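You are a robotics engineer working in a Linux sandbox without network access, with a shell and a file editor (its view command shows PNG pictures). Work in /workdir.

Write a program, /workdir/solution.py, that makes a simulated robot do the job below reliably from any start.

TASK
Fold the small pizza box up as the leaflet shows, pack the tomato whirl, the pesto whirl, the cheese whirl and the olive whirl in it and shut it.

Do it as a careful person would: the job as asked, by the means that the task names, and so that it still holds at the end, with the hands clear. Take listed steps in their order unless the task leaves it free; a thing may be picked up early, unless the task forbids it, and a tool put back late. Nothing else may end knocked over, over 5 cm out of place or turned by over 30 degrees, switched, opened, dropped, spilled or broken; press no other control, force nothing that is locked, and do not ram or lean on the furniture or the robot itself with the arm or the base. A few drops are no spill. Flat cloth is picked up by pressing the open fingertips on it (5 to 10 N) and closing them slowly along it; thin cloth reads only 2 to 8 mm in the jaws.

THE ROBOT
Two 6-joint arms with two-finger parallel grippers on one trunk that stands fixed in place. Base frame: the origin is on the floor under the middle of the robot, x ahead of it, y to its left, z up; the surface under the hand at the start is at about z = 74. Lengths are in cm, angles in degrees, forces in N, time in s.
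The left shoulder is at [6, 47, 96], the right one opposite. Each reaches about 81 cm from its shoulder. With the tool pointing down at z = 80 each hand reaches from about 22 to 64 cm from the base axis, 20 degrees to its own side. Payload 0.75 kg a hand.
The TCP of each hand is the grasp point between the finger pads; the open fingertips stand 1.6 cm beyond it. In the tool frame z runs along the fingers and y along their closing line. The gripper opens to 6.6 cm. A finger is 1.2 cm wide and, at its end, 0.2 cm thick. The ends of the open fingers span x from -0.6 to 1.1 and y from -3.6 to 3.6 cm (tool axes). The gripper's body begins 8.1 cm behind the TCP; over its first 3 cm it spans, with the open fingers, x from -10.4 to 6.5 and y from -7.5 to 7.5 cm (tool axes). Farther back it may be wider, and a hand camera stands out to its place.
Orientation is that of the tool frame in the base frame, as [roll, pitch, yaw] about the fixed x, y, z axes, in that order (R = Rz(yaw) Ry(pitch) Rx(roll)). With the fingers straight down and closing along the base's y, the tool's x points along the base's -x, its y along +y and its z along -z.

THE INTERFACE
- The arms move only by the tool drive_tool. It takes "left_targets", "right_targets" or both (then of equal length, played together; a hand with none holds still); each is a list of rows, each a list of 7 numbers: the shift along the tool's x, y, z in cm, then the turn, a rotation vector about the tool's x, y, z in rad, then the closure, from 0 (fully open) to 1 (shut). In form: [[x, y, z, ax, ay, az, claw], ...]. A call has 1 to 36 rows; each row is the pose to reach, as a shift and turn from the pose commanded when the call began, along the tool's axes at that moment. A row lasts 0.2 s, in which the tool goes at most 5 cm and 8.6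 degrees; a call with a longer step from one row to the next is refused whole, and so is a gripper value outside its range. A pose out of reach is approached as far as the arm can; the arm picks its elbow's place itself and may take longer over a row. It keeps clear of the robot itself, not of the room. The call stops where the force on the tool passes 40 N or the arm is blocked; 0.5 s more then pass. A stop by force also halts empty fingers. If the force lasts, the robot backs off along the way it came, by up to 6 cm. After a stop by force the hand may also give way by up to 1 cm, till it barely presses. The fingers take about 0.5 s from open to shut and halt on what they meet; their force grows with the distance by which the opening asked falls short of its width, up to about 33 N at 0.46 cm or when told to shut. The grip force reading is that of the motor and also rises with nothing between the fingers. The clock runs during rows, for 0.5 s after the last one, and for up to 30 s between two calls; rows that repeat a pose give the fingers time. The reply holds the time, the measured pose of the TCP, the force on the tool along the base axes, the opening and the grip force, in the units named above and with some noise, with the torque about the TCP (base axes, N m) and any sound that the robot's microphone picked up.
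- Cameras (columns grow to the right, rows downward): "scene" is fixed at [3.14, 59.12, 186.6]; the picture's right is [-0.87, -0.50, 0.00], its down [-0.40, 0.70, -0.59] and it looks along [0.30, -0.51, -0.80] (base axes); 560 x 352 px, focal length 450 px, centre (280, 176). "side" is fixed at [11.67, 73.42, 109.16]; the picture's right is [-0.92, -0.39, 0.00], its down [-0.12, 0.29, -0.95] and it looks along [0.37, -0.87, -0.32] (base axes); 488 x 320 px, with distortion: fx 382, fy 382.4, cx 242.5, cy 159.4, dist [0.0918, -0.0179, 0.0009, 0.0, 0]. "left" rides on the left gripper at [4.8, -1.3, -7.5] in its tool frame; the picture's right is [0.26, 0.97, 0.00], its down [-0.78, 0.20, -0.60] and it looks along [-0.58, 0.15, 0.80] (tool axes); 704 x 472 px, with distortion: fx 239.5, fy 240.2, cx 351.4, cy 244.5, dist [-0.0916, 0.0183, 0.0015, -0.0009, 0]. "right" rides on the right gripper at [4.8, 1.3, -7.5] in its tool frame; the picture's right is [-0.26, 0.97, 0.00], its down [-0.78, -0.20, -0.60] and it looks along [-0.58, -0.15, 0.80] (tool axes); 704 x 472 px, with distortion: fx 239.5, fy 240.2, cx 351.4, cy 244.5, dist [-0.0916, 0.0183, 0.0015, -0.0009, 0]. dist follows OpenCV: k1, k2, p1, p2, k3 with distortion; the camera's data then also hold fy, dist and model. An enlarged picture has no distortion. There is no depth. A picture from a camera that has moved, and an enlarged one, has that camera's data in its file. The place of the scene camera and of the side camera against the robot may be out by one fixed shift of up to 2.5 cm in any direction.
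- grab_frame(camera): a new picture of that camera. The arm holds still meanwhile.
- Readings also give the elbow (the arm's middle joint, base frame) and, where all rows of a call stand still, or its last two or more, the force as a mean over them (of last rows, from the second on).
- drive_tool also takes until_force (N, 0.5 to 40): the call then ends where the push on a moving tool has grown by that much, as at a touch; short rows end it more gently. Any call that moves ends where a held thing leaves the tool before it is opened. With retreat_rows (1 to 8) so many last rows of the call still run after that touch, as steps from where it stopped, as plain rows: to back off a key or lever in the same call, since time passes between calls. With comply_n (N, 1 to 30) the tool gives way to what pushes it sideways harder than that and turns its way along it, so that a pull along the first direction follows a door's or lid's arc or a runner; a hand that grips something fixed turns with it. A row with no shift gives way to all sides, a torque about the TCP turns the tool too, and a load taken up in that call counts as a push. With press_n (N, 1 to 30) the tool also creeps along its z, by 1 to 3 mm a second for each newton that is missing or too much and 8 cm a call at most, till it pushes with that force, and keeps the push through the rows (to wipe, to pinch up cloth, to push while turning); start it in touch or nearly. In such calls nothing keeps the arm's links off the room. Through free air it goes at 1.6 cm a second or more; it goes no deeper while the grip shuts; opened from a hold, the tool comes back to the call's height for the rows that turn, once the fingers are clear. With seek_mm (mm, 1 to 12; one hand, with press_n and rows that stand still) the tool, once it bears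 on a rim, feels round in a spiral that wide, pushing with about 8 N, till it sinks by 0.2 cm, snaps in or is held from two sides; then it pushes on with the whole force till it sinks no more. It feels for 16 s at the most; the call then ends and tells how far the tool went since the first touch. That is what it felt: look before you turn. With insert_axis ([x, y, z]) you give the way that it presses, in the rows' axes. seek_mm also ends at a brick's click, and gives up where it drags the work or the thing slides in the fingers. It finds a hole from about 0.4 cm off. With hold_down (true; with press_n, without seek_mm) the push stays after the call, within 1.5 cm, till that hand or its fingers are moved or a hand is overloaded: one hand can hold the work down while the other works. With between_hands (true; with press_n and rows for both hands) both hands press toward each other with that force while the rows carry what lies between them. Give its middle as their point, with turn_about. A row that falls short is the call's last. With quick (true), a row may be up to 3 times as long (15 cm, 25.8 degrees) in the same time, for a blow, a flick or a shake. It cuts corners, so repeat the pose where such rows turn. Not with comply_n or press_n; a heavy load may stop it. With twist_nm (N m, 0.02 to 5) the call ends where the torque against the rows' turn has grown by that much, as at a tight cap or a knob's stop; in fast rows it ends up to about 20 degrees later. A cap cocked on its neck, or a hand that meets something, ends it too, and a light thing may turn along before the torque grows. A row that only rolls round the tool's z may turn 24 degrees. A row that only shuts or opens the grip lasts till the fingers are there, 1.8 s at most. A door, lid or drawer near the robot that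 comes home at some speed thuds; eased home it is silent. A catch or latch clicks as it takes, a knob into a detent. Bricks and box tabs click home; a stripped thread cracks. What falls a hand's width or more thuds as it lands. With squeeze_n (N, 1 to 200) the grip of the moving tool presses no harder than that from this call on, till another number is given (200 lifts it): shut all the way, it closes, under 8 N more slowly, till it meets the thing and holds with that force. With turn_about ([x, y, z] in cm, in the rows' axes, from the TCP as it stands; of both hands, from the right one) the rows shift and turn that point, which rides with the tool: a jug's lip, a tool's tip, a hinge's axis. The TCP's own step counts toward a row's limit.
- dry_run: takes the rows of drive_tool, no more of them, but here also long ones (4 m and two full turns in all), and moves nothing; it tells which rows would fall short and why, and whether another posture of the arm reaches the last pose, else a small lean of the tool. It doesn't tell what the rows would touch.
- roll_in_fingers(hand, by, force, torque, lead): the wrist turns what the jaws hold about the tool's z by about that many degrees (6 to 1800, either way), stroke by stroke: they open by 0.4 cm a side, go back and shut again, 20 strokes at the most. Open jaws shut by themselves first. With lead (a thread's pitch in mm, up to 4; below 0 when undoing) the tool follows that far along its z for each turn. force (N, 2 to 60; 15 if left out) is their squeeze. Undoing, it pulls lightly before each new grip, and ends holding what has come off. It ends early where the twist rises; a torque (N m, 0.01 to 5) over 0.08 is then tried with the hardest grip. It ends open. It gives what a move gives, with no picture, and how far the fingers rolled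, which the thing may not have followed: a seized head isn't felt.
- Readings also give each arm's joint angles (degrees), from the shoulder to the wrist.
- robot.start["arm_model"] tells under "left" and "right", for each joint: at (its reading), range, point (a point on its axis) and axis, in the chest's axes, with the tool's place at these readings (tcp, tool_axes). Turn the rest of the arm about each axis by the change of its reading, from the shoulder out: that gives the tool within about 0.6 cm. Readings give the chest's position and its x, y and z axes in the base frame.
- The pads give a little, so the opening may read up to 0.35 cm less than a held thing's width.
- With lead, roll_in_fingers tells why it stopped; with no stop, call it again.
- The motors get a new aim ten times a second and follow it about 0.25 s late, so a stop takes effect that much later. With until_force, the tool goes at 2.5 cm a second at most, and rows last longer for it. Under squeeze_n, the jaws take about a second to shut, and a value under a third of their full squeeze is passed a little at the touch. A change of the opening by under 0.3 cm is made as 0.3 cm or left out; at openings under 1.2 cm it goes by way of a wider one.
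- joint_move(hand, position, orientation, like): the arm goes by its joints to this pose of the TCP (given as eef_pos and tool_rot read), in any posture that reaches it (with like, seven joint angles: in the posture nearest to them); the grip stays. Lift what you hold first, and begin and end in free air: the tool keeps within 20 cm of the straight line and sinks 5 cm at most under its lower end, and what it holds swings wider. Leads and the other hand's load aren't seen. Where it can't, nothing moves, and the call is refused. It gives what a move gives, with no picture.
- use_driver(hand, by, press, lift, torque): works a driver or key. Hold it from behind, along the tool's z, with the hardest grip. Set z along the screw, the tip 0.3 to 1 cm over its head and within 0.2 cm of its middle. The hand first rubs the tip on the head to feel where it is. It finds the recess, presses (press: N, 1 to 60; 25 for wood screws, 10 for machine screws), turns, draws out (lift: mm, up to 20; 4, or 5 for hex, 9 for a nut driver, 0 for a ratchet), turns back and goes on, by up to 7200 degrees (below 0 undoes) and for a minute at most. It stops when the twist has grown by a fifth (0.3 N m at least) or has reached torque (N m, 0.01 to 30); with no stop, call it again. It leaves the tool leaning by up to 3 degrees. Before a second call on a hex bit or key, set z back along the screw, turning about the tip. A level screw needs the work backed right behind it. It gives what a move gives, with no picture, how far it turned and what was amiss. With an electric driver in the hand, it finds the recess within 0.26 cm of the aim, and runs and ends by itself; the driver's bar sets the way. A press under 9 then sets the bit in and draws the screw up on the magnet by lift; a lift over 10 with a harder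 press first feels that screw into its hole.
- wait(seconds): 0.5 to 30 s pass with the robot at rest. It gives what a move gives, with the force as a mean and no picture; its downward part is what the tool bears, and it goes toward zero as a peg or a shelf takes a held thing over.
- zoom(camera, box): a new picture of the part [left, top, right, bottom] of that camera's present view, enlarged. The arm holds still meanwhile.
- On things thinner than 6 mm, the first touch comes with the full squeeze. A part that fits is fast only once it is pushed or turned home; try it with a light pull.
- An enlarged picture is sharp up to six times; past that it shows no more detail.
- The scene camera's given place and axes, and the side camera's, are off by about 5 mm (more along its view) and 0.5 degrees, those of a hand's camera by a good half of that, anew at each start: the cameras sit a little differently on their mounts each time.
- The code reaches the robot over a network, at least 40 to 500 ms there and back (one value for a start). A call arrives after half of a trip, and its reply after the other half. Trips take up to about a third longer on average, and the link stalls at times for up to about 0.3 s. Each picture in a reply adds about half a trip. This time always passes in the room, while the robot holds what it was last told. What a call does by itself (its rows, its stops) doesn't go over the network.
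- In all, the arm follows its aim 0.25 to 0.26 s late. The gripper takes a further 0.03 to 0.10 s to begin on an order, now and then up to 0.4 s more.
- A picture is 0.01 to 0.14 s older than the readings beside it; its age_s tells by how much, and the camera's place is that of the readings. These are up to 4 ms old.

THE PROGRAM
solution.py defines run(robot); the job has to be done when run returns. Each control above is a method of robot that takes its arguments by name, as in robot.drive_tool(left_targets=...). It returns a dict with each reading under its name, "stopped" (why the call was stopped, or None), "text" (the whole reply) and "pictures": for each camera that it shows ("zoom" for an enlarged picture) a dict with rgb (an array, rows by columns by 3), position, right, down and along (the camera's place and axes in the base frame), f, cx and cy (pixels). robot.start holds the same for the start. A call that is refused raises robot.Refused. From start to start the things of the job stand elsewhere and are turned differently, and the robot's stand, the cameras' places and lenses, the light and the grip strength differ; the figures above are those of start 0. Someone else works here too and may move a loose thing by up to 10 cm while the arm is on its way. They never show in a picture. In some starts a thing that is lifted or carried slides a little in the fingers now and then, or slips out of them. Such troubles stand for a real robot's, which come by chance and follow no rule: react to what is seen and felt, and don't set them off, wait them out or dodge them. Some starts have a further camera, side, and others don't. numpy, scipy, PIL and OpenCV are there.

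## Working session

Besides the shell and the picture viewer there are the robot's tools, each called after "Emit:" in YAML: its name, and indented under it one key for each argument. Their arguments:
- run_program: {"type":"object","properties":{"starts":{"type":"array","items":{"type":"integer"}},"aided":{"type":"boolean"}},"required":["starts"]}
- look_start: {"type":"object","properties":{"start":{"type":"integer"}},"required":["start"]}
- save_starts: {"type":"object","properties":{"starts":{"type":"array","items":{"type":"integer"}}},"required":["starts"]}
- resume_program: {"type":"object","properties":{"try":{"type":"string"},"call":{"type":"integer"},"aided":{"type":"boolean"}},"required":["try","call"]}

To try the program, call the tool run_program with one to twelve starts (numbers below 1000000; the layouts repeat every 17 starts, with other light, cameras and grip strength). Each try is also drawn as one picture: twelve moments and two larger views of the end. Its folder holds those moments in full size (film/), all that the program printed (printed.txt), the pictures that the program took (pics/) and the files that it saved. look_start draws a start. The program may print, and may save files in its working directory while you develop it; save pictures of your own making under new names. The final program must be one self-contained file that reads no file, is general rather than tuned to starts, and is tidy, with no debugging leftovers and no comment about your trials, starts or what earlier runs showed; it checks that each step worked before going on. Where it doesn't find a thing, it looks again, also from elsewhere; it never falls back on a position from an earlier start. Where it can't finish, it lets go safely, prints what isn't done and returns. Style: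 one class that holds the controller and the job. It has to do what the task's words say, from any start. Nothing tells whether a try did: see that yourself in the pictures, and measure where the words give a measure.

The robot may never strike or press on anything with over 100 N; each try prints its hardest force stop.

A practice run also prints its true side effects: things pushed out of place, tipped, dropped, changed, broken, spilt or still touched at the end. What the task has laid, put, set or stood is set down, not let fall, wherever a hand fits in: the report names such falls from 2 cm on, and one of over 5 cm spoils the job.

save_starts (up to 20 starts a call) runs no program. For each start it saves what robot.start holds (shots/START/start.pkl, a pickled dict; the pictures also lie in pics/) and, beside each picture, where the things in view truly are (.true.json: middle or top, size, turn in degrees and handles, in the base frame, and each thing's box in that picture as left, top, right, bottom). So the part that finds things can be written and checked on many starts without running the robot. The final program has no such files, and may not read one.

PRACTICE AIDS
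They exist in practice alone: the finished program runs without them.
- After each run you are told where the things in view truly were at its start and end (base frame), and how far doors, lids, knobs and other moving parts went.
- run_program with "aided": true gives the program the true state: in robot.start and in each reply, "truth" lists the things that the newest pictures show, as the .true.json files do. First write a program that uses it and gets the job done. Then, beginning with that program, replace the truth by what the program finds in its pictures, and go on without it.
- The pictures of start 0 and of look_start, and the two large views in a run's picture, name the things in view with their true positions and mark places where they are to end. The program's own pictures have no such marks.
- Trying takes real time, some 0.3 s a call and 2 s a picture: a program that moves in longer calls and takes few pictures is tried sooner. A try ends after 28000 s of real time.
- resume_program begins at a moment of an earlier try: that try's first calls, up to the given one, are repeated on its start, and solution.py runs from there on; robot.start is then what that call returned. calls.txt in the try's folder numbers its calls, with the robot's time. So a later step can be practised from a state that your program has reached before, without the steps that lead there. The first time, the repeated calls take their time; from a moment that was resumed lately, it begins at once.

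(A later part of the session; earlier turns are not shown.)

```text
truly, at the end (base frame, cm): small pizza box middle [37.1, 19.0, 74.2], turned 180.0 degrees; tomato whirl middle [37.1, -33.6, 75.5], turned -115.0 degrees; small pizza box inside top [37.1, 18.8, 74.3], turned 180.0 degrees; pesto whirl middle [33.4, -41.4, 75.5], turned -45.0 degrees; cheese whirl middle [44.9, -37.2, 75.5], turned 25.0 degrees; olive whirl middle [41.2, -45.0, 75.5], turned 95.0 degrees; small pizza box wall top middle [37.2, 27.3, 79.3], turned to 89.9 degrees (shut 90.0, open 0.0); small pizza box inner wall middle [37.2, 27.0, 76.7], turned to 89.3 degrees (shut 90.0, open 0.0); small pizza box front wall middle [37.2, 27.7, 76.7], turned to 89.4 degrees (shut 90.0, open 0.0); small pizza box right back ear middle [31.7, 10.4, 76.7], turned to 82.8 degrees (shut 90.0, open 0.0); small pizza box left back ear middle [42.4, 10.3, 76.7], turned to 82.7 degrees (shut 90.0, open 0.0); small pizza box right front ear middle [31.9, 27.4, 76.7], turned to 89.6 degrees (shut 90.0, open 0.0); small pizza box left front ear middle [42.4, 27.3, 76.7], turned to 89.6 degrees (shut 90.0, open 0.0); small pizza box right side middle [28.9, 19.1, 76.7], turned to 89.2 degrees (shut 90.0, open 0.0); small pizza box left side middle [45.3, 18.9, 76.7], turned to 89.2 degrees (shut 90.0, open 0.0); small pizza box back wall middle [37.0, 7.8, 74.2], turned to -0.1 degrees (shut 90.0, open 0.0)
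truly, parts that move: small pizza box right back ear turns from 90 (shut) to 0 (open) degrees: 0 at the start, -9.2 to 152 on the way, 82.8 at the end; small pizza box lid flap turns from 90 (shut) to 0 (open) degrees: 0 at the start, 0 to 0.2 on the way, 0.2 at the end; small pizza box right lid wing turns from 90 (shut) to 0 (open) degrees: 0 at the start, 0 to 0.3 on the way, 0.3 at the end; small pizza box right side turns from 90 (shut) to 0 (open) degrees: -0 at the start, -0 to 138.6 on the way, 89.2 at the end; small pizza box back wall turns from 90 (shut) to 0 (open) degrees: -0 at the start, -0.5 to 1.4 on the way, -0.1 at the end; small pizza box lid turns from 90 (shut) to 0 (open) degrees: 0 at the start, 0 to 1.8 on the way, 0 at the end; small pizza box right front ear turns from 90 (shut) to 0 (open) degrees: -0 at the start, -9.2 to 148.9 on the way, 89.6 at the end; small pizza box left back ear turns from 90 (shut) to 0 (open) degrees: 0 at the start, -6.8 to 154.1 on the way, 82.7 at the end

start 39: the program ran to its end; ended at 633 s after 338 calls; force stops 2, the hardest at 40 N; side effects: none; picture: runs/105_start39/film.png
truly, at the start (base frame, cm): small pizza box middle [44.0, 12.7, 74.1], turned 172.0 degrees; tomato whirl middle [37.1, -33.6, 75.5], turned -115.0 degrees; small pizza box inside top [44.0, 12.5, 74.3], turned 172.0 degrees; pesto whirl middle [33.4, -41.4, 75.5], turned -45.0 degrees; cheese whirl middle [44.9, -37.2, 75.5], turned 25.0 degrees; olive whirl middle [41.2, -45.0, 75.5], turned 95.0 degrees; small pizza box right back ear middle [31.9, 3.1, 74.1], turned to 0.0 degrees (shut 90.0, open 0.0); small pizza box right lid wing middle [31.3, -8.0, 74.1], turned to 0.0 degrees (shut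 90.0, open 0.0); small pizza box back wall middle [42.4, 1.6, 74.1], turned to -0.0 degrees (shut 90.0, open 0.0); small pizza box lid middle [40.9, -9.0, 74.1], turned to 0.0 degrees (shut 90.0, open 0.0); small pizza box right side middle [33.4, 14.2, 74.1], turned to -0.0 degrees (shut 90.0, open 0.0); small pizza box lid flap middle [39.4, -19.2, 74.1], turned to 0.0 degrees (shut 90.0, open 0.0); small baking tray middle [39.2, -39.3, 74.5], turned -115.0 degrees; small pizza box left lid wing middle [50.4, -10.7, 74.1], turned to 0.0 degrees (shut 90.0, open 0.0); small pizza box left back ear middle [53.0, 0.1, 74.1], turned to 0.0 degrees (shut 90.0, open 0.0); small pizza box right front ear middle [35.1, 25.3, 74.1], turned to -0.0 degrees (shut 90.0, open 0.0)
truly, at the end (base frame, cm): small pizza box middle [36.8, 18.8, 74.2], turned 179.0 degrees; tomato whirl middle [37.1, -33.6, 75.5], turned -115.0 degrees; small pizza box inside top [36.8, 18.7, 74.3], turned 179.0 degrees; pesto whirl middle [33.4, -41.4, 75.5], turned -45.0 degrees; cheese whirl middle [44.9, -37.2, 75.5], turned 25.0 degrees; olive whirl middle [41.2, -45.0, 75.5], turned 95.0 degrees; small pizza box wall top middle [36.9, 27.2, 79.3], turned to 89.6 degrees (shut 90.0, open 0.0); small pizza box inner wall middle [36.9, 26.8, 76.7], turned to 89.6 degrees (shut 90.0, open 0.0); small pizza box front wall middle [36.9, 27.5, 76.7], turned to 89.4 degrees (shut 90.0, open 0.0); small pizza box right back ear middle [31.4, 10.0, 76.7], turned to 79.6 degrees (shut 90.0, open 0.0); small pizza box left back ear middle [42.1, 10.1, 76.7], turned to 83.0 degrees (shut 90.0, open 0.0); small pizza box right front ear middle [31.7, 27.2, 76.7], turned to 89.6 degrees (shut 90.0,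 open 0.0); small pizza box left front ear middle [42.2, 27.1, 76.7], turned to 89.6 degrees (shut 90.0, open 0.0); small pizza box right side middle [28.6, 18.9, 76.7], turned to 89.2 degrees (shut 90.0, open 0.0); small pizza box back wall middle [36.7, 7.6, 74.2], turned to -0.0 degrees (shut 90.0, open 0.0); small pizza box left side middle [45.0, 18.8, 76.7], turned to 89.2 degrees (shut 90.0, open 0.0)
truly, parts that move: small pizza box right back ear turns from 90 (shut) to 0 (open) degrees: 0 at the start, -7.2 to 151.9 on the way, 79.6 at the end; small pizza box right lid wing turns from 90 (shut) to 0 (open) degrees: 0 at the start, 0 to 0.4 on the way, 0.4 at the end; small pizza box back wall turns from 90 (shut) to 0 (open) degrees: -0 at the start, -0.4 to 1.1 on the way, -0 at the end; small pizza box lid turns from 90 (shut) to 0 (open) degrees: 0 at the start, 0 to 0.4 on the way, 0 at the end; small pizza box right side turns from 90 (shut) to 0 (open) degrees: -0 at the start, -0 to 139 on the way, 89.2 at the end; small pizza box lid flap turns from 90 (shut) to 0 (open) degrees: 0 at the start, 0 to 0.1 on the way, 0.1 at the end; small pizza box left lid wing turns from 90 (shut) to 0 (open) degrees: 0 at the start, 0 to 0.4 on the way, 0.3 at the end; small pizza box left back ear turns from 90 (shut) to 0 (open) degrees: 0 at the start, -15.5 to 152.6 on the way, 83 at the end

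start 47: the program ran to its end; ended at 878 s after 449 calls; force stops 1, the hardest at 40 N; side effects: none; picture: runs/105_start47/film.png
truly, at the start (base frame, cm): small pizza box middle [33.2, 10.9, 74.1], turned -160.0 degrees; tomato whirl middle [32.8, -33.2, 75.5], turned -116.0 degrees; small pizza box inside top [33.2, 10.8, 74.3], turned -160.0 degrees; pesto whirl middle [28.9, -40.9, 75.5], turned -46.0 degrees; cheese whirl middle [40.5, -37.0, 75.5], turned 24.0 degrees; olive whirl middle [36.6, -44.7, 75.5], turned 94.0 degrees; small pizza box right back ear middle [26.9, -3.2, 74.1], turned to 0.0 degrees (shut 90.0, open 0.0); small pizza box back wall middle [37.0, 0.4, 74.1], turned to -0.0 degrees (shut 90.0, open 0.0); small pizza box right lid wing middle [31.5, -13.3, 74.1], turned to 0.0 degrees (shut 90.0, open 0.0); small pizza box right side middle [23.1, 7.3, 74.1], turned to 0.0 degrees (shut 90.0, open 0.0); small pizza box lid middle [40.6, -9.7, 74.1], turned to 0.0 degrees (shut 90.0, open 0.0); small pizza box left back ear middle [47.0, 4.0, 74.1], turned to 0.0 degrees (shut 90.0, open 0.0); small baking tray middle [34.7, -38.9, 74.5], turned -116.0 degrees; small pizza box left lid wing middle [49.8, -6.8, 74.1], turned to 0.0 degrees (shut 90.0, open 0.0); small pizza box lid flap middle [44.0, -19.3, 74.1], turned to 0.0 degrees (shut 90.0, open 0.0); small pizza box left side middle [43.3, 14.5, 74.1], turned to -0.0 degrees (shut 90.0, open 0.0)
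truly, at the end (base frame, cm): small pizza box middle [37.4, 16.9, 74.2], turned 179.0 degrees; tomato whirl middle [32.6, -33.9, 75.5], turned -115.0 degrees; small pizza box inside top [37.4, 16.7, 74.3], turned 179.0 degrees; pesto whirl middle [29.0, -41.7, 75.5], turned -45.0 degrees; cheese whirl middle [40.4, -37.6, 75.5], turned 26.0 degrees; olive whirl middle [36.8, -45.4, 75.5], turned 96.0 degrees; small pizza box wall top middle [37.4, 25.3, 79.3], turned to 90.2 degrees (shut 90.0, open 0.0); small pizza box inner wall middle [37.4, 24.9, 76.7], turned to 89.0 degrees (shut 90.0, open 0.0); small pizza box right back ear middle [31.8, 7.9, 76.7], turned to 75.6 degrees (shut 90.0, open 0.0); small pizza box front wall middle [37.4, 25.6, 76.7], turned to 89.4 degrees (shut 90.0, open 0.0); small pizza box left back ear middle [42.7, 7.8, 76.7], turned to 74.7 degrees (shut 90.0, open 0.0); small pizza box left front ear middle [42.7, 25.2, 76.7], turned to 89.6 degrees (shut 90.0, open 0.0); small pizza box right front ear middle [32.2, 25.3, 76.7], turned to 89.6 degrees (shut 90.0, open 0.0); small pizza box right side middle [29.2, 17.0, 76.7], turned to 89.2 degrees (shut 90.0, open 0.0); small pizza box back wall middle [37.2, 5.7, 74.2], turned to -0.1 degrees (shut 90.0, open 0.0); small pizza box left side middle [45.5, 16.8, 76.7], turned to 89.2 degrees (shut 90.0, open 0.0)
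truly, parts that move: small pizza box right back ear turns from 90 (shut) to 0 (open) degrees: 0 at the start, -10 to 150.9 on the way, 75.6 at the end; small pizza box back wall turns from 90 (shut) to 0 (open) degrees: -0 at the start, -0.7 to 5.1 on the way, -0.1 at the end; small pizza box right lid wing turns from 90 (shut) to 0 (open) degrees: 0 at the start, 0 to 0.2 on the way, 0.2 at the end; small pizza box right side turns from 90 (shut) to 0 (open) degrees: 0 at the start, 0 to 139.7 on the way, 89.2 at the end; small pizza box lid turns from 90 (shut) to 0 (open) degrees: 0 at the start, -0.1 to 0.5 on the way, 0 at the end; small pizza box left back ear turns from 90 (shut) to 0 (open) degrees: 0 at the start, -13.6 to 152.5 on the way, 74.7 at the end; small pizza box left lid wing turns from 90 (shut) to 0 (open) degrees: 0 at the start, 0 to 0.3 on the way, 0.2 at the end; small pizza box lid flap turns from 90 (shut) to 0 (open) degrees: 0 at the start, 0 to 0.1 on the way, -0 at the end

start 123: the program ran to its end; ended at 784 s after 382 calls; force stops 1, the hardest at 40 N; side effects: none; picture: runs/105_start123/film.png
truly, at the start (base frame, cm): small pizza box middle [46.3, 12.1, 74.1], turned -178.0 degrees; tomato whirl middle [33.9, -38.1, 75.5], turned -92.0 degrees; small pizza box inside top [46.3, 12.0, 74.3], turned -178.0 degrees; pesto whirl middle [33.6, -46.7, 75.5], turned -22.0 degrees; cheese whirl middle [42.5, -38.4, 75.5], turned 48.0 degrees; olive whirl middle [42.2, -47.0, 75.5], turned 118.0 degrees; small pizza box right back ear middle [35.9, 0.6, 74.1], turned to 0.0 degrees (shut 90.0, open 0.0); small pizza box right lid wing middle [37.3, -10.4, 74.1], turned to 0.0 degrees (shut 90.0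, open 0.0); small baking tray middle [38.1, -42.5, 74.5], turned -92.0 degrees; small pizza box right side middle [35.6, 11.8, 74.1], turned to -0.0 degrees (shut 90.0, open 0.0); small pizza box back wall middle [46.6, 0.9, 74.1], turned to -0.0 degrees (shut 90.0, open 0.0); small pizza box lid middle [47.0, -9.8, 74.1], turned to 0.0 degrees (shut 90.0, open 0.0); small pizza box lid flap middle [47.3, -20.0, 74.1], turned to 0.0 degrees (shut 90.0, open 0.0); small pizza box right front ear middle [35.2, 23.0, 74.1], turned to -0.0 degrees (shut 90.0, open 0.0); small pizza box left lid wing middle [56.6, -9.8, 74.1], turned to 0.0 degrees (shut 90.0, open 0.0); small pizza box left back ear middle [57.3, 1.3, 74.1], turned to 0.0 degrees (shut 90.0, open 0.0)
truly, at the end (base frame, cm): small pizza box middle [35.0, 19.4, 74.2], turned 179.0 degrees; tomato whirl middle [33.9, -38.1, 75.5], turned -92.0 degrees; small pizza box inside top [35.0, 19.2, 74.3], turned 179.0 degrees; pesto whirl middle [33.6, -46.7, 75.5], turned -22.0 degrees; cheese whirl middle [42.5, -38.4, 75.5], turned 48.0 degrees; olive whirl middle [42.2, -47.0, 75.5], turned 118.0 degrees; small pizza box wall top middle [35.1, 27.7, 79.3], turned to 89.5 degrees (shut 90.0, open 0.0); small pizza box inner wall middle [35.1, 27.3, 76.7], turned to 89.7 degrees (shut 90.0, open 0.0); small pizza box front wall middle [35.1, 28.1, 76.7], turned to 89.4 degrees (shut 90.0, open 0.0); small pizza box right back ear middle [29.6, 10.8, 76.7], turned to 83.7 degrees (shut 90.0, open 0.0); small pizza box left back ear middle [40.3, 10.4, 76.7], turned to 77.8 degrees (shut 90.0, open 0.0); small pizza box left front ear middle [40.3, 27.7, 76.7], turned to 89.6 degrees (shut 90.0, open 0.0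); small pizza box right front ear middle [29.8, 27.8, 76.7], turned to 89.6 degrees (shut 90.0, open 0.0); small pizza box right side middle [26.8, 19.5, 76.7], turned to 89.2 degrees (shut 90.0, open 0.0); small pizza box left side middle [43.2, 19.3, 76.7], turned to 89.2 degrees (shut 90.0, open 0.0); small pizza box back wall middle [34.9, 8.2, 74.2], turned to -0.0 degrees (shut 90.0, open 0.0)
truly, parts that move: small pizza box right back ear turns from 90 (shut) to 0 (open) degrees: 0 at the start, -2.7 to 153.9 on the way, 83.7 at the end; small pizza box right lid wing turns from 90 (shut) to 0 (open) degrees: 0 at the start, 0 to 0.2 on the way, 0.2 at the end; small pizza box right side turns from 90 (shut) to 0 (open) degrees: -0 at the start, -0 to 136 on the way, 89.2 at the end; small pizza box back wall turns from 90 (shut) to 0 (open) degrees: -0 at the start, -1.1 to 3.9 on the way, -0 at the end; small pizza box lid turns from 90 (shut) to 0 (open) degrees: 0 at the start, 0 to 2.3 on the way, 0 at the end; small pizza box lid flap turns from 90 (shut) to 0 (open) degrees: 0 at the start, 0 to 0.1 on the way, 0.1 at the end; small pizza box right front ear turns from 90 (shut) to 0 (open) degrees: -0 at the start, -2.7 to 150.1 on the way, 89.6 at the end; small pizza box left lid wing turns from 90 (shut) to 0 (open) degrees: 0 at the start, 0 to 0.3 on the way, 0.3 at the end

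start 134: the program ran to its end; ended at 678 s after 322 calls; force stops 1, the hardest at 45 N; side effects: none; picture: runs/105_start134/film.png
truly, at the start (base frame, cm): small pizza box middle [31.0, 19.3, 74.1], turned -108.0 degrees; tomato whirl middle [56.8, -17.4, 75.5], turned -50.0 degrees; small pizza box inside top [31.1, 19.2, 74.3], turned -108.0 degrees; pesto whirl middle [62.4, -23.9, 75.5], turned 20.0 degrees; cheese whirl middle [63.4, -11.8, 75.5], turned 90.0 degrees; olive whirl middle [68.9, -18.4, 75.5], turned 160.0 degrees; small pizza box right side middle [27.7, 9.1, 74.1], turned to -0.0 degrees (shut 90.0, open 0.0); small pizza box right back ear middle [38.3, 5.7, 74.1], turned to 0.0 degrees (shut 90.0, open 0.0); small pizza box back wall middle [41.7, 15.8, 74.1], turned to -0.0 degrees (shut 90.0, open 0.0); small pizza box right front ear middle [17.0, 12.6, 74.1], turned to -0.0 degrees (shut 90.0, open 0.0); small pizza box front wall middle [20.3, 22.7, 74.1], turned to -0.0 degrees (shut 90.0, open 0.0); small pizza box right lid wing middle [49.2, 3.2, 74.1], turned to 0.0 degrees (shut 90.0, open 0.0); small pizza box left side middle [34.3, 29.5, 74.1], turned to -0.0 degrees (shut 90.0, open 0.0); small pizza box left back ear middle [44.9, 26.0, 74.1], turned to 0.0 degrees (shut 90.0, open 0.0); small pizza box lid middle [51.9, 12.6, 74.1], turned to 0.0 degrees (shut 90.0, open 0.0); small pizza box wall top middle [17.5, 23.6, 74.1], turned to -0.0 degrees (shut 90.0, open 0.0)
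truly, at the end (base frame, cm): small pizza box middle [36.9, 19.1, 74.2], turned 179.0 degrees; tomato whirl middle [57.2, -18.4, 75.5], turned -51.0 degrees; small pizza box inside top [36.9, 19.0, 74.3], turned 179.0 degrees; pesto whirl middle [62.6, -25.0, 75.5], turned 19.0 degrees; cheese whirl middle [63.8, -13.0, 75.5], turned 89.0 degrees; olive whirl middle [69.3, -19.6, 75.5], turned 159.0 degrees; small pizza box wall top middle [37.0, 27.5, 79.3], turned to 89.9 degrees (shut 90.0, open 0.0); small pizza box inner wall middle [37.0, 27.1, 76.7], turned to 89.3 degrees (shut 90.0, open 0.0); small pizza box front wall middle [37.0, 27.8, 76.7], turned to 89.4 degrees (shut 90.0, open 0.0); small pizza box right back ear middle [31.4, 10.3, 76.7], turned to 78.4 degrees (shut 90.0, open 0.0); small pizza box left back ear middle [42.1, 10.4, 76.7], turned to 82.7 degrees (shut 90.0, open 0.0); small pizza box right front ear middle [31.7, 27.5, 76.7], turned to 89.6 degrees (shut 90.0, open 0.0); small pizza box left front ear middle [42.2, 27.4, 76.7], turned to 89.6 degrees (shut 90.0, open 0.0); small pizza box right side middle [28.7, 19.2, 76.7], turned to 89.2 degrees (shut 90.0, open 0.0); small pizza box back wall middle [36.8, 7.9, 74.2], turned to -0.1 degrees (shut 90.0, open 0.0); small pizza box left side middle [45.1, 19.0, 76.7], turned to 89.2 degrees (shut 90.0, open 0.0)
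truly, parts that move: small pizza box right side turns from 90 (shut) to 0 (open) degrees: -0 at the start, -0 to 140.1 on the way, 89.2 at the end; small pizza box right back ear turns from 90 (shut) to 0 (open) degrees: 0 at the start, -11.6 to 150.6 on the way, 78.4 at the end; small pizza box back wall turns from 90 (shut) to 0 (open) degrees: -0 at the start, -0.6 to 0.5 on the way, -0.1 at the end; small pizza box right front ear turns from 90 (shut) to 0 (open) degrees: -0 at the start, -11.7 to 149 on the way, 89.6 at the end; small pizza box front wall turns from 90 (shut) to 0 (open) degrees: -0 at the start, -0 to 90.5 on the way, 89.4 at the end; small pizza box right lid wing turns from 90 (shut) to 0 (open) degrees: 0 at the start, 0 to 0.2 on the way, 0.2 at the end; small pizza box left side turns from 90 (shut) to 0 (open) degrees: -0 at the start, -0 to 138.6 on the way, 89.2 at the end; small pizza box left back ear turns from 90 (shut) to 0 (open) degrees: 0 at the start, -8.7 to 151 on the way, 82.7 at the end
```

```bash
cd /workdir && cp old/sol_101.py solution.py; for d in runs/105_start*; do python3 - "$d" <<'E'
import sys,re
L=open(sys.argv[1]+'/log.txt').read().split('\n')
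i2=[i for i,l in enumerate(L) if l.startswith('== 2')][0]
seq=[]
for l in L[i2+1:]:
    m=re.match(r'\s+\d+ (curl_strip|raise_strip|push_front|hold_sides|roll_strip|seat_tabs|stroke_wall)',l)
    if m and (not seq or seq[-1]!=m[1][:4]): seq.append(m[1][:4])
    if 'look l' in l and 'fr=' in l: seq.append(re.findall(r'fr=([-\d]+(?:/[-\d]+)?)',l)[0])
    if l.startswith('Trying'): seq.append('['+l[-36:]+']')
    if l.startswith('== '): seq.append('|'+l[3])
print(sys.argv[1][14:],L[0],' '.join(seq))
E
done; grep -h Trying runs/105_*/log.txt
```

```text
111 LOW True -0/0 curl -0/0 29/30 |3 |4 27/28 hold 6/2 [ the ears press the front wall down.] 13/14 14/15 rais 38/38 push 40/43 41/43 hold 38/39 roll stro 90/90 seat 90/89 |5
113 LOW False -0/0 curl -0/0 rais 35/37 push 41/42 |3 |4 37/39 hold 35/36 roll stro 89/90 seat 90/89 |5
114 LOW False -0/0 curl -0/0 rais 36/37 push 41/42 |3 |4 35/37 hold 34/35 roll stro 89/90 seat 89/89 |5
123 LOW True -0/1 curl -0/-0 28/29 |3 |4 27/28 hold 8/7 [ the ears press the front wall down.] 16/18 18/19 push 40/42 37/38 hold 36/37 roll stro 90/90 seat 89/89 |5
124 LOW False -0/0 curl -0/-0 rais 35/35 push 41/42 |3 |4 38/38 hold 36/37 roll stro 89/90 seat 89/89 |5
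134 LOW False 1/1 curl 1/-0 rais 37/36 push 42/42 |3 |4 38/39 hold 37/38 roll stro 90/90 seat 90/89 |5
223 LOW False -0/0 curl 0/0 rais 34/36 push 41/42 |3 |4 37/38 hold 36/37 roll stro 89/90 seat 90/89 |5
36 LOW False 0/0 curl -0/-0 rais 37/37 push 41/42 |3 |4 39/40 hold 36/38 roll stro 89/90 seat 90/89 |5
39 LOW False -0/0 curl -0/-0 rais 35/35 push 39/42 |3 |4 36/37 hold 32/33 roll stro 90/90 seat 89/89 |5
47 LOW True -0/0 curl -0/0 28/29 |3 |4 27/28 hold 6/1 [ the ears press the front wall down.] 12/13 13/13 rais 35/37 push 42/43 40/43 hold 39/40 roll stro 52/50 50/50 52/50 [ in: the tabs aren't in their slots.] 52/50 50/48 hold 52/46 roll stro 89/90 seat 89/89 |5
Trying to roll the front wall in: the ears press the front wall down.
Trying to roll the front wall in: the ears press the front wall down.
Trying to roll the front wall in: the ears press the front wall down.
Trying to roll the front wall in: the tabs aren't in their slots.
```

```bash
cd /workdir; awk '/push_front/{f=1} f' runs/105_start47/log.txt | sed -n '5,48p' | cut -c1-150; echo; awk '/hold_sides/{f=1} f' runs/105_start36/log.txt | sed -n '5,26p' | cut -c1-150
```

```text
   346 stand_front r at -0.7,4.8,9.9 e -0.2,0.1,-0.7 w6.6/6.6 g0 F0,-1,-7 | rbe=64 rs=78 lbe=65 rfe=81 @=36.4,14.7,180
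 348 look l ok 61/143 [31, 61, 60, 23, 9, 31] box 36.2,14.5,180 e(-0.2,-0.2,-0) fr=40/43 to=5/2 in=18/16 rbe=74/64 lbe=75/65
 352 look r ok 63/132  box 36.3,14.5,180 e(-0.1,-0.2,-0) rbe=74/64 lbe=75/65
   355 hold_sides r at -0.2,4.1,4.6 e -0.2,0.0,-0.0 w6.6/6.6 g0 F-8,-10,8 | 
   356 hold_sides r at -0.2,4.3,4.4 e -0.2,0.2,-0.1 w6.5/6.6 g0 F0,-1,17 | ba=2 rs=80 @=36.5,14.7,180 tilt2
   357 hold_sides r at -0.2,4.5,3.9 e -0.2,0.4,-0.3 w5.4/5.6 g0 F-0,-2,22 | rbe=62 rs=84 lbe=63 ls=81 @=36.5,14.8,180 tilt3
   358 hold_sides r at -0.2,4.7,3.5 e -0.2,0.6,-0.4 w4.5/4.7 g0 F-2,-7,24 | ba=5 rs=88 lbe=59 ls=90 lfe=86 fr=40 rfe=84 @=36.5,14.7,180 tilt5
   359 hold_sides r at -0.3,4.7,3.4 e -0.3,0.6,-0.3 w4.0/4.0 g0 F-3,-7,23 | @=36.4,14.7,180 tilt4
 360 look l ok 20/122 [20, 20] box 36.3,14.2,180 e(-0.1,-0.5,-0) fr=39/40 rbe=73/62 lbe=74/59
   364 roll_strip l at -0.9,-9.0,4.7 e -0.9,-1.2,0.2 w2.9/2.9 g0 F0,18,1 | rbe=64 ba=0 ls=92 lfe=111 fr=91 to=55 in=19 rfe=111 @=36.3,14.4,181
   365 roll_strip r at -0.3,4.4,11.4 e -0.3,0.3,-0.4 w6.6/6.6 g0 F10,12,-7 | rbe=79 rs=78 lbe=75 ls=81 lfe=82 fr=57 to=26 in=16 rfe=81 @=35.8,9.3,181
   366 roll_strip l at 0.2,-7.8,3.9 e 0.2,-0.0,-0.3 w2.4/2.5 g0 F-0,1,-6 | lfe=80 fr=49 @=35.8,8.5,181
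   367 roll_strip l at 0.4,-8.1,3.4 e 0.4,-0.2,-0.5 w2.1/2.0 g0 F-5,4,3 | @=35.7,8.5,181
   368 roll_strip l at 0.1,-7.8,3.0 e 0.1,-0.2,-0.4 w2.4/2.5 g0 F-8,8,2 | ls=79 lfe=82 fr=62 to=28 @=35.8,8.2,181
   369 roll_strip l at 0.0,-7.5,2.3 e 0.0,-0.1,-0.2 w3.0/3.0 g0 F-7,8,6 | rs=76 lfe=84 fr=69 to=30 rfe=83
   370 roll_strip l at -0.1,-7.1,2.0 e -0.1,0.5,0.7 w3.7/3.9 g0 F-8,10,17 | lfe=92 fr=88 in=11 rfe=93
   371 pinch_wall l at -0.1,-7.3,1.8 e -0.1,0.4,0.5 w3.1/3.2 g0 F-6,7,14 | lfe=88 fr=85 to=33 in=16 rfe=89
   372 pinch_wall l at -0.0,-7.8,1.5 e -0.0,0.1,0.2 w2.8/2.8 g0 F8,-7,-0 | lfe=86 fr=78 to=37 in=20 rfe=86
   373 pinch_wall l at 0.1,-7.9,1.2 e 0.1,0.1,-0.0 w2.3/2.4 g0 F8,-8,-4 | fr=73 in=23 rfe=84
   374 pinch_wall l at 0.2,-8.2,1.1 e 0.2,-0.1,-0.1 w1.9/1.9 g0 F8,-8,-5 | lfe=84 fr=69
   375 pinch_wall l at 0.2,-8.2,1.0 e 0.2,-0.1,-0.2 w1.6/1.5 g0 F8,-8,-5 | to=35
   376 pinch_wall l at 0.2,-8.3,1.0 e 0.2,-0.1,-0.1 w1.1/1.1 g0 F7,-8,-5 | fr=65 to=33 in=21 rfe=82
   377 pinch_wall l at 0.1,-8.4,1.0 e 0.1,-0.1,-0.2 w0.6/0.7 g0 F6,-4,-6 | lfe=80 fr=53 to=26 in=16
   378 stroke_wall l at 0.2,-8.4,1.1 e 0.2,-0.1,-0.1 w0.0/0.0 g26 F-0,1,-8 | fr=51 rfe=80
   379 stroke_wall l at 0.1,-8.3,1.2 e 0.1,-0.0,0.0 w0.0/0.0 g25 F1,1,-8 | 
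   380 stroke_wall l at 0.6,-8.9,0.0 e 0.6,-0.6,-0.8 w0.0/0.0 g25 F1,1,14 | fr=39 to=37 in=22 @=35.7,8.1,181
   381 stroke_wall l at -0.0,-9.5,10.2 e -0.0,0.1,0.2 w6.6/6.6 g0 F-0,-0,-8 | ls=76 fr=50 to=25 in=16 @=35.7,6.9,180
 383 look l ok 16/91 [-32, -14, -16, -13, 16, 0, 7, 13] box 36.3,5.5,178 e(0.6,-1.4,-2) fr=52/50 to=6/25 in=22/16 rs=87/75 ls=87/76 lfe=87/80
 387 look l ok 40/153 [26, 9, 6, 10, 40, -5, 5, 15] box 35.6,6.8,180 e(-0.1,-0.1,0) fr=50/50 to=10/25 in=30/16 rs=86/75 ls=86/76
 389 look l ok 45/152 [35, 27, 10, 22, 45, 8, 6, 20] box 35.6,6.9,180 e(-0.1,0.0,0) fr=52/50 to=9/25 in=27/16 rs=86/75 rbe=71/78 ls=86/76
Trying to roll the front wall in: the tabs aren't in their slots.
   !! 390 ['stopped in row 12 (left hand): the arm was blocked (hand on the other arm); the commanded pose is now the meas']
   390 back_off l STOP at 0.6,-8.6,17.4 e 0.0,0.0,0.0 w6.6/6.6 g0 F2,-2,2 | 
 394 look l ok 73/154 [52, 73, 73, 60, 56, 55] box 35.5,6.8,180 e(-0.2,-0.1,0) fr=52/50 to=9/25 in=27/16 rs=74/75 rbe=79 ls=74/76 lbe=75/75
  394 bring [ 35.5   6.8 180.3] -> [ 38.  17. 180.]
 397 look l ok 74/187  box 35.5,6.8,180 e(-0.2,-0.1,0) to=10/25 in=27/16 lfe=87/80 lbe=75/75
   401 pull l at 9.2,-2.2,2.4 e 0.1,-0.2,-0.1 w3.5/3.5 g0 F1,-2,4 | 
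   402 pull l at 9.0,-2.3,2.2 e -0.0,-0.3,-0.3 w0.3/0.0 g11 F-2,4,5 | rs=88 fr=48 rfe=85 @=35.1,7.0,181
   403 pull l at 9.1,-1.9,2.5 e 0.1,0.1,0.0 w0.2/0.0 g11 F6,-10,-6 | @=37.3,16.8,180 tilt1
   404 pull l at 9.0,-2.0,12.2 e 0.0,-0.0,0.2 w6.6/6.6 g0 F0,0,-8 | rs=78 rfe=81 @=37.3,16.8,180
 406 look l ok 75/188  box 37.2,16.7,179 e(-0.1,-0.1,-1) to=10/25 in=27/16 lfe=87/79 lbe=71/75
 408 look l ok 47/124 [31, 37, 47, 37, 34, 39] box 37.1,16.7,180 e(-0.2,-0.1,-0) fr=50/48 to=6/25 in=23/16 lfe=87/79
 410 look r ok 55/127  box 37.1,16.7,180 e(-0.2,-0.1,-0) to=7/25 lfe=87/79
   412 hold_sides r at -0.1,3.6,4.6 e -0.1,-0.2,-0.0 w6.6/6.6 g0 F-9,-12,10 | rbe=81 lbe=78 @=37.3,16.9,180

   304 hold_sides r at -0.0,3.7,3.8 e -0.0,0.2,0.0 w3.9/4.0 g0 F-9,-14,27 | ls=89 lfe=85
 305 look l ok 43/107  box 38.0,20.9,179 e(0.2,-0.0,-1) fr=36/38
   308 roll_strip l at -0.2,-8.3,4.9 e -0.2,-0.5,0.3 w2.9/2.9 g1 F-1,6,1 | rbe=78 rfe=90 fr=90 to=62 lfe=90 in=21
   309 roll_strip r at 0.1,3.6,11.4 e 0.1,0.1,-0.4 w6.6/6.6 g0 F11,17,-8 | in=19 @=37.9,20.8,180
   310 roll_strip l at -0.2,-8.1,4.6 e -0.2,-0.3,0.4 w2.6/2.5 g1 F-5,3,2 | rs=89 to=84 in=21 @=37.9,20.7,180
   311 roll_strip l at -0.2,-7.9,4.5 e -0.2,-0.0,0.6 w2.1/2.0 g2 F-0,1,6 | to=98 in=23
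   312 roll_strip l at 0.0,-7.5,3.4 e 0.0,0.1,0.1 w2.5/2.5 g1 F-9,4,7 | in=44 @=37.9,20.8,180
   313 roll_strip l at 0.1,-7.3,2.5 e 0.1,0.1,-0.0 w2.8/3.0 g2 F-8,4,9 | in=48
   314 roll_strip l at 0.1,-7.8,1.2 e 0.1,-0.2,-0.2 w3.7/3.9 g3 F-10,8,5 | in=52 @=37.9,21.4,180
   315 pinch_wall l at 0.2,-7.9,1.0 e 0.2,-0.2,-0.3 w3.2/3.2 g4 F-8,7,4 | in=60 @=37.8,21.3,180
   316 pinch_wall l at 0.2,-7.9,1.1 e 0.2,-0.0,-0.1 w2.9/2.8 g3 F8,-6,-4 | to=92 in=67 @=37.8,21.3,180 tilt1
   317 pinch_wall l at 0.2,-8.1,1.1 e 0.2,-0.1,-0.2 w2.4/2.4 g6 F10,-7,-6 | to=85 in=78
   318 pinch_wall l at 0.2,-8.2,1.0 e 0.2,-0.1,-0.2 w2.1/1.9 g7 F10,-6,-5 | to=80 in=87 @=37.8,21.2,180 tilt1
   319 pinch_wall l at 0.3,-8.4,0.9 e 0.3,-0.3,-0.3 w1.6/1.5 g6 F8,-5,-8 | to=73 in=100 @=37.7,21.2,180
   320 pinch_wall l at 0.2,-8.5,1.0 e 0.2,-0.2,-0.2 w1.2/1.1 g6 F10,-6,-8 | to=70 in=107 @=37.7,21.1,179
   321 pinch_wall l at 0.2,-8.5,0.9 e 0.2,-0.2,-0.3 w0.9/0.7 g13 F10,-5,-8 | in=110 @=37.7,21.1,180
   322 stroke_wall l at 0.1,-8.5,1.1 e 0.1,-0.1,-0.1 w0.8/0.0 g33 F2,-1,-9 | @=37.8,21.0,180
   323 stroke_wall l at 0.0,-8.4,1.2 e 0.0,-0.1,-0.0 w0.9/0.0 g9 F4,-3,-6 | @=37.8,21.0,179
   324 stroke_wall l at 0.2,-8.5,0.6 e 0.2,-0.2,-0.2 w0.9/0.0 g10 F6,-6,14 | to=79 in=101 @=37.7,21.0,180
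   325 stroke_wall l at -0.1,-9.6,10.0 e -0.1,0.0,0.0 w6.6/6.6 g0 F-1,1,-8 | @=37.7,21.1,180
 327 look l ok 51/133 [24, 30, 27, 51] box 38.1,21.2,179 e(0.4,0.1,-1) fr=89/90 to=82/79 in=94/100
   !! 330 ['heard: click, click']
```

```bash
cd /workdir && sed -n '/    def fork(/,/    def round_corner/p' job.py; sed -n '/    def back_off/,/# ----/p' job.py; sed -n '/    def jaws/,/    def fork/p' job.py
```

```text
    def fork(self, side, end, flip, angle, gap, lift=0.0, wall=86):
        """The jaws round an ear from above, with the ear and its side wall at these angles."""
        name, y = f"{side} {end} ear", 12.6 if end == "back" else -12.6
        point = self.placed(name, (SIDES[side] * 10.6, y), {name: angle, f"{side} side": wall})[0]
        across = flip * self.placed(name, (0, 0), {name: angle, f"{side} side": 90})[1][:, 2]
        return self.goal(point + lift * UP, np.c_[np.cross(UP, across), across, -UP], gap)

    def fold_ear(self, side, end, target):
        """Take an ear between the left hand's fingers and turn it well past square."""
        name, rest = f"{side} {end} ear", 0.6 * (target - 12)
        flip = min((1, -1), key=lambda flip: self.strain(
            "left", [self.fork(side, end, flip, angle, 0) for angle in (0, 50, 100, 150)]))
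        fork = partial(self.fork, side, end, flip)
        self.expect(name, self.angle(name), 7)
        for _ in range(4):
            self.hover("left", lambda: fork(self.angle(name), OPEN, 8))
            first, wall = self.angle(name), self.angle(f"{side} side")
            if first > 72:
                return
            self.settle("left", fork(first, 4, 4.5, wall))
            self.go("left", fork(first, 4, 0, wall), fork(first, 0.6), step=1, hold=3)
            self.go("left", *[fork(angle, 0.6) for angle in np.linspace(first, target, 18)], hold=2)
            self.go("left", *[fork(angle, 0.6) for angle in np.linspace(target, rest, 8)],
                    fork(rest, 2.5), self.goal(rest=2), fork(rest, 2.5, 8))
            self.expect(name, rest - 6, 15)
            self.disturb(0.3, 1, 3)
        raise RuntimeError(f"the {name} doesn't stay in")

    def fold_ears(self, end):
        forks = [self.fork(side, end, 1, angle, 0) for side in SIDES for angle in (0, 70, 150)]
        self.arrange((38, 17), left=forks, right=[self.pinning("right", 24, press=1)])
        self.pin("right", 24)
        for side in SIDES:
            self.fold_ear(side, end, 152 if end == "front" else 156)
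        self.lift("right")

    def round_corner(self, side, angle, flip, height=3.2):
    def back_off(self, hand):
        """Open the jaws and draw the hand back and up."""
        tip, frame = self.pose(hand)
        self.arms[hand].gap = self.opening(hand)
        if tip[2] < self.outline()[:, 2].max() + 3:
            self.move(hand, self.goal(gap=min(self.opening(hand) + 2, OPEN), rest=3),
                      self.goal(tip + 5 * (UP - frame[:, 2])), step=1.5, squeeze_n=200)

    # ------------------------------------------------------------------ the box
    def jaws(self, job, inside, roll, width, height=CARD, press=0.0, gap=None, rest=0):
        """The hand astride a crease: one fingertip this far inside it, and rolled about that tip."""
        inward = -self.way(*self.outward[self.index[job.panel]])
        toward = np.degrees(np.arctan2(inward[1], inward[0])) + job.skew
        across = -inward * np.cos(np.radians(roll)) + UP * np.sin(np.radians(roll))
        tip = self.spot(*job.at, height + job.lift + 0.008 * abs(job.lean)) + inside * inward + width / 2 * across
        frame = self.rot(inward, job.lean) @ self.pointing(toward + 90 * job.outer, -roll, toward)
        finger = -job.outer * width / 2 * (roll > -4.5)
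        return self.goal(tip, frame, width if gap is None else gap, -press * UP, finger, rest)

    def feel_table(self, job, inside):
        """Touch the table with the outer fingertip, to learn its height more exactly than the camera tells."""
        job.lift = 0.0
        touch = self.jaws(job, inside, -9, OPEN, 1.03, 9)
        touch.finger = job.outer * OPEN / 2
        self.travel(job.hand, self.jaws(job, inside, -9, OPEN, 1.9), 0.2)
        self.go(job.hand, self.jaws(job, inside, -9, OPEN, 1.6), touch, step=0.5, hold=1)
        tip, frame = self.pose(job.hand)
        height = self.in_box(tip + touch.finger * frame[:, 1])[2]
        job.lift = height if -0.4 < height < 0.8 else 0.0

    def span(self, job, inside, angle, roll):
        """The opening at which the outer finger touches the panel."""
        angle, roll, radius = np.radians(angle), np.radians(roll), np.linspace(0, job.width, 60)
        x = -radius * np.cos(angle) - CARD / 2 * np.sin(angle) - inside
        z = radius * np.sin(angle) - CARD / 2 * (1 + np.cos(angle))
        across, up = z * np.sin(roll) - x * np.cos(roll), x * np.sin(roll) + z * np.cos(roll)
        return across[up >= 0].max() if (up >= 0).any() else across[-1]

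    def prise(self, job, most):
        """Raise a flat or low panel: pinch its edge against a fingertip on its neighbour and roll the hand."""
        hand, press, angle = job.hand, job.press, np.radians(self.angle(job.panel))
        edge, rise = job.width * np.cos(angle), max(job.width * np.sin(angle) - CARD / 2, 0)
        inside, flat = OPEN - edge, rise < 0.8
        if flat:
            self.feel_table(job, inside - 0.7)
            above = self.jaws(job, inside - 0.5, -8, OPEN, 1.8)
            inside, roll, widest = inside + 0.5, 14, OPEN - 1.4
            landing = [self.jaws(job, inside - 1, -8, OPEN, 0.85, rest=1), self.jaws(job, inside, -8, OPEN, 0.85),
                       self.jaws(job, inside, -3.9, OPEN, 0.41, press + 3)]
            tilts = np.r_[np.linspace(-3.9, 1.5, 8), np.linspace(3, roll, 7)]
            pinch = [self.jaws(job, inside - shut / 4, tilt, OPEN - shut / 2, max(CARD, -0.105 * tilt),
                               press + np.interp(tilt, (6, roll), (3, 0)), OPEN - 1.4 * shut)
                     for tilt, shut in zip(tilts, np.interp(tilts, (-4.7, -0.8), (0, 1)))]
        else:
            above, roll, widest = self.jaws(job, inside - 0.5, 0, OPEN, 1.6), 0, OPEN
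            landing = [self.jaws(job, inside - 0.5, 0, OPEN, 0.6), self.jaws(job, inside, 0, OPEN, 0.6),
                       self.jaws(job, inside, 0, OPEN, press=1, rest=1), self.jaws(job, inside, 0, OPEN, press=press)]
            pinch = [self.jaws(job, inside, 0, OPEN, press=press, gap=OPEN - 2, rest=4)]
        self.travel(hand, above, 0.2)
        held = self.move(hand, *landing, step=0.4, turn=2) and self.move(hand, *pinch, squeeze_n=9 + 3 * flat)
        job.press = press if held else max(press - 2, 11)
        width, reached = self.opening(hand), 0
        inside -= (OPEN - width) / 2
        reach = width - edge
        self.arms[hand].gap = min(width - 0.5, widest)
        for rolls in np.linspace(roll, most, 7)[1:].reshape(3, 2):
            if not held or (flat and self.opening(hand) < min(width - 0.45, widest + 0.1)):
                break
            goals = []
            for roll in rolls:
                along = min(rise + reach * np.sin(np.radians(roll)), job.width)
                width = np.sqrt(job.width ** 2 - along ** 2) + reach * np.cos(np.radians(roll))
                goals.append(self.jaws(job, inside, roll, width, press=press, gap=min(width - 0.5, widest)))
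            reached = roll + np.degrees(np.arcsin(along / job.width))
            held = self.move(hand, *goals, turn=3, carrying=True, squeeze_n=9)
        self.let_go(job, inside, roll)
        return reached

    def bend(self, job, target, most):
        """Fold a steep panel over: one fingertip holds its neighbour down while the other closes on it."""
        hand, angle = job.hand, self.angle(job.panel)
        inside = min(OPEN - job.width * np.cos(np.radians(angle)) - 0.6, job.width + 0.3)
        self.travel(hand, self.jaws(job, inside, 0, OPEN, 1.5), 0.2)
        self.go(hand, self.jaws(job, inside, 0, OPEN, press=1, rest=2), self.jaws(job, inside, 0, OPEN, press=12),
                step=0.5)
        for angles in np.linspace(angle, target, 16).reshape(4, 4):
            rolls = np.clip(0.8 * (angles - max(angle, 65)), 0, most)
            goals = [self.jaws(job, inside, roll, self.span(job, inside, bent, roll), press=press)
                     for bent, roll, press in zip(angles, rolls, np.interp(angles, (80, 130), (12, 18)))]
            if not self.move(hand, *goals, turn=4, squeeze_n=200):
                break
        self.let_go(job, inside, rolls[-1])

    def let_go(self, job, inside, roll):
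        """Open the jaws about the inner fingertip, so that the panel springs back freely, and lift the hand."""
        self.arms[job.hand].gap = self.opening(job.hand)
        for press in (10, 2, 0):
            if self.move(job.hand, self.jaws(job, inside, 0.6 * roll, OPEN, press=press),
                         self.jaws(job, inside, 0.3 * roll, OPEN, press=0.4 * press),
                         self.jaws(job, inside, 0.1 * roll, OPEN, 0.8), self.jaws(job, inside, 0, OPEN, 7),
                         step=1.5, turn=4, squeeze_n=200):
                return
        raise RuntimeError(f"the {job.hand} hand is caught")

    def fold_poses(self, *jobs):
        return [self.jaws(job, inside, roll, OPEN, press=roll > 0) for job in jobs
                for inside, roll in ((OPEN - job.width - 1, -9), (OPEN - job.width, 44), (job.width, 20))]

    def fold(self, job, home, rest, target, most):
        """Crease a panel that lies beside a flat one, in stages, till it stays at about the angle of rest."""
        bends = 0
        for tries in range(18):
            guess = self.angle(job.panel)
            self.arrange(home, **{job.hand: self.fold_poses(job)})
            touched = tries or guess > 5
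            if touched:
                self.expect(job.panel, guess, 15)
            self.hover(job.hand, lambda: self.jaws(job, np.interp(guess, (35, 70), (1.5, 6)), 0, OPEN, 9))
            if touched and self.angle(job.panel) < 21:
                self.expect(job.panel, 9, 7)
                self.hover(job.hand, lambda: self.jaws(job, 9, 0, OPEN, 9))
            angle = self.angle(job.panel)
            if angle >= rest + 5 - 5 * min(bends, 3):
                return
            if angle > 12:
                job.skew = job.lean = 0.0
            elif tries and angle < 5:
                job.skew, job.lean = self.random.uniform(-1, 1, 2) * SKEW
            if angle < 50:
                reached = self.prise(job, 41 if angle < 12 else 32 if angle < 22 else 46 if angle < 35 else most)
            else:
                reached = min(target, 135) if angle < 58 else target
                self.bend(job, reached, most)
                bends += reached == target
            self.expect(job.panel, (max(0.6 * reached - 8, angle) + angle) / 2, 15)
            self.disturb()
        raise RuntimeError(f"the {job.panel} doesn't stay up")

    def fold_sides(self):
        jobs = [self.job("left", f"{side} side", (8.15 * sign, -2), -sign, 5.1) for side, sign in SIDES.items()]
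        self.arrange((40, 17), left=self.fold_poses(*jobs))
        here = np.array([[*self.state[PLACE][:2], self.yaw]])
        for job in sorted(jobs, key=lambda job: -min(self.slack(here, {"left": self.fold_poses(job)})[0], 1)):
            self.fold(job, (40, 17), 73, 146, 40)

    def fold_wings(self):
        for side, sign in SIDES.items():
            self.fold(self.job("right", f"{side} wing", (7.7 * sign, 24), sign, 4.3), (38, 14), 86, 172, 30)

    def fold_flap(self):
        self.fold(self.job("right", "flap", (0, 30.05), -1, 4.3), (38, 14), 40, 125, 30)

    # ------------------------------------------------------------------ the ears

    def fork(self, side, end, flip, angle, gap, lift=0.0, wall=86):
```

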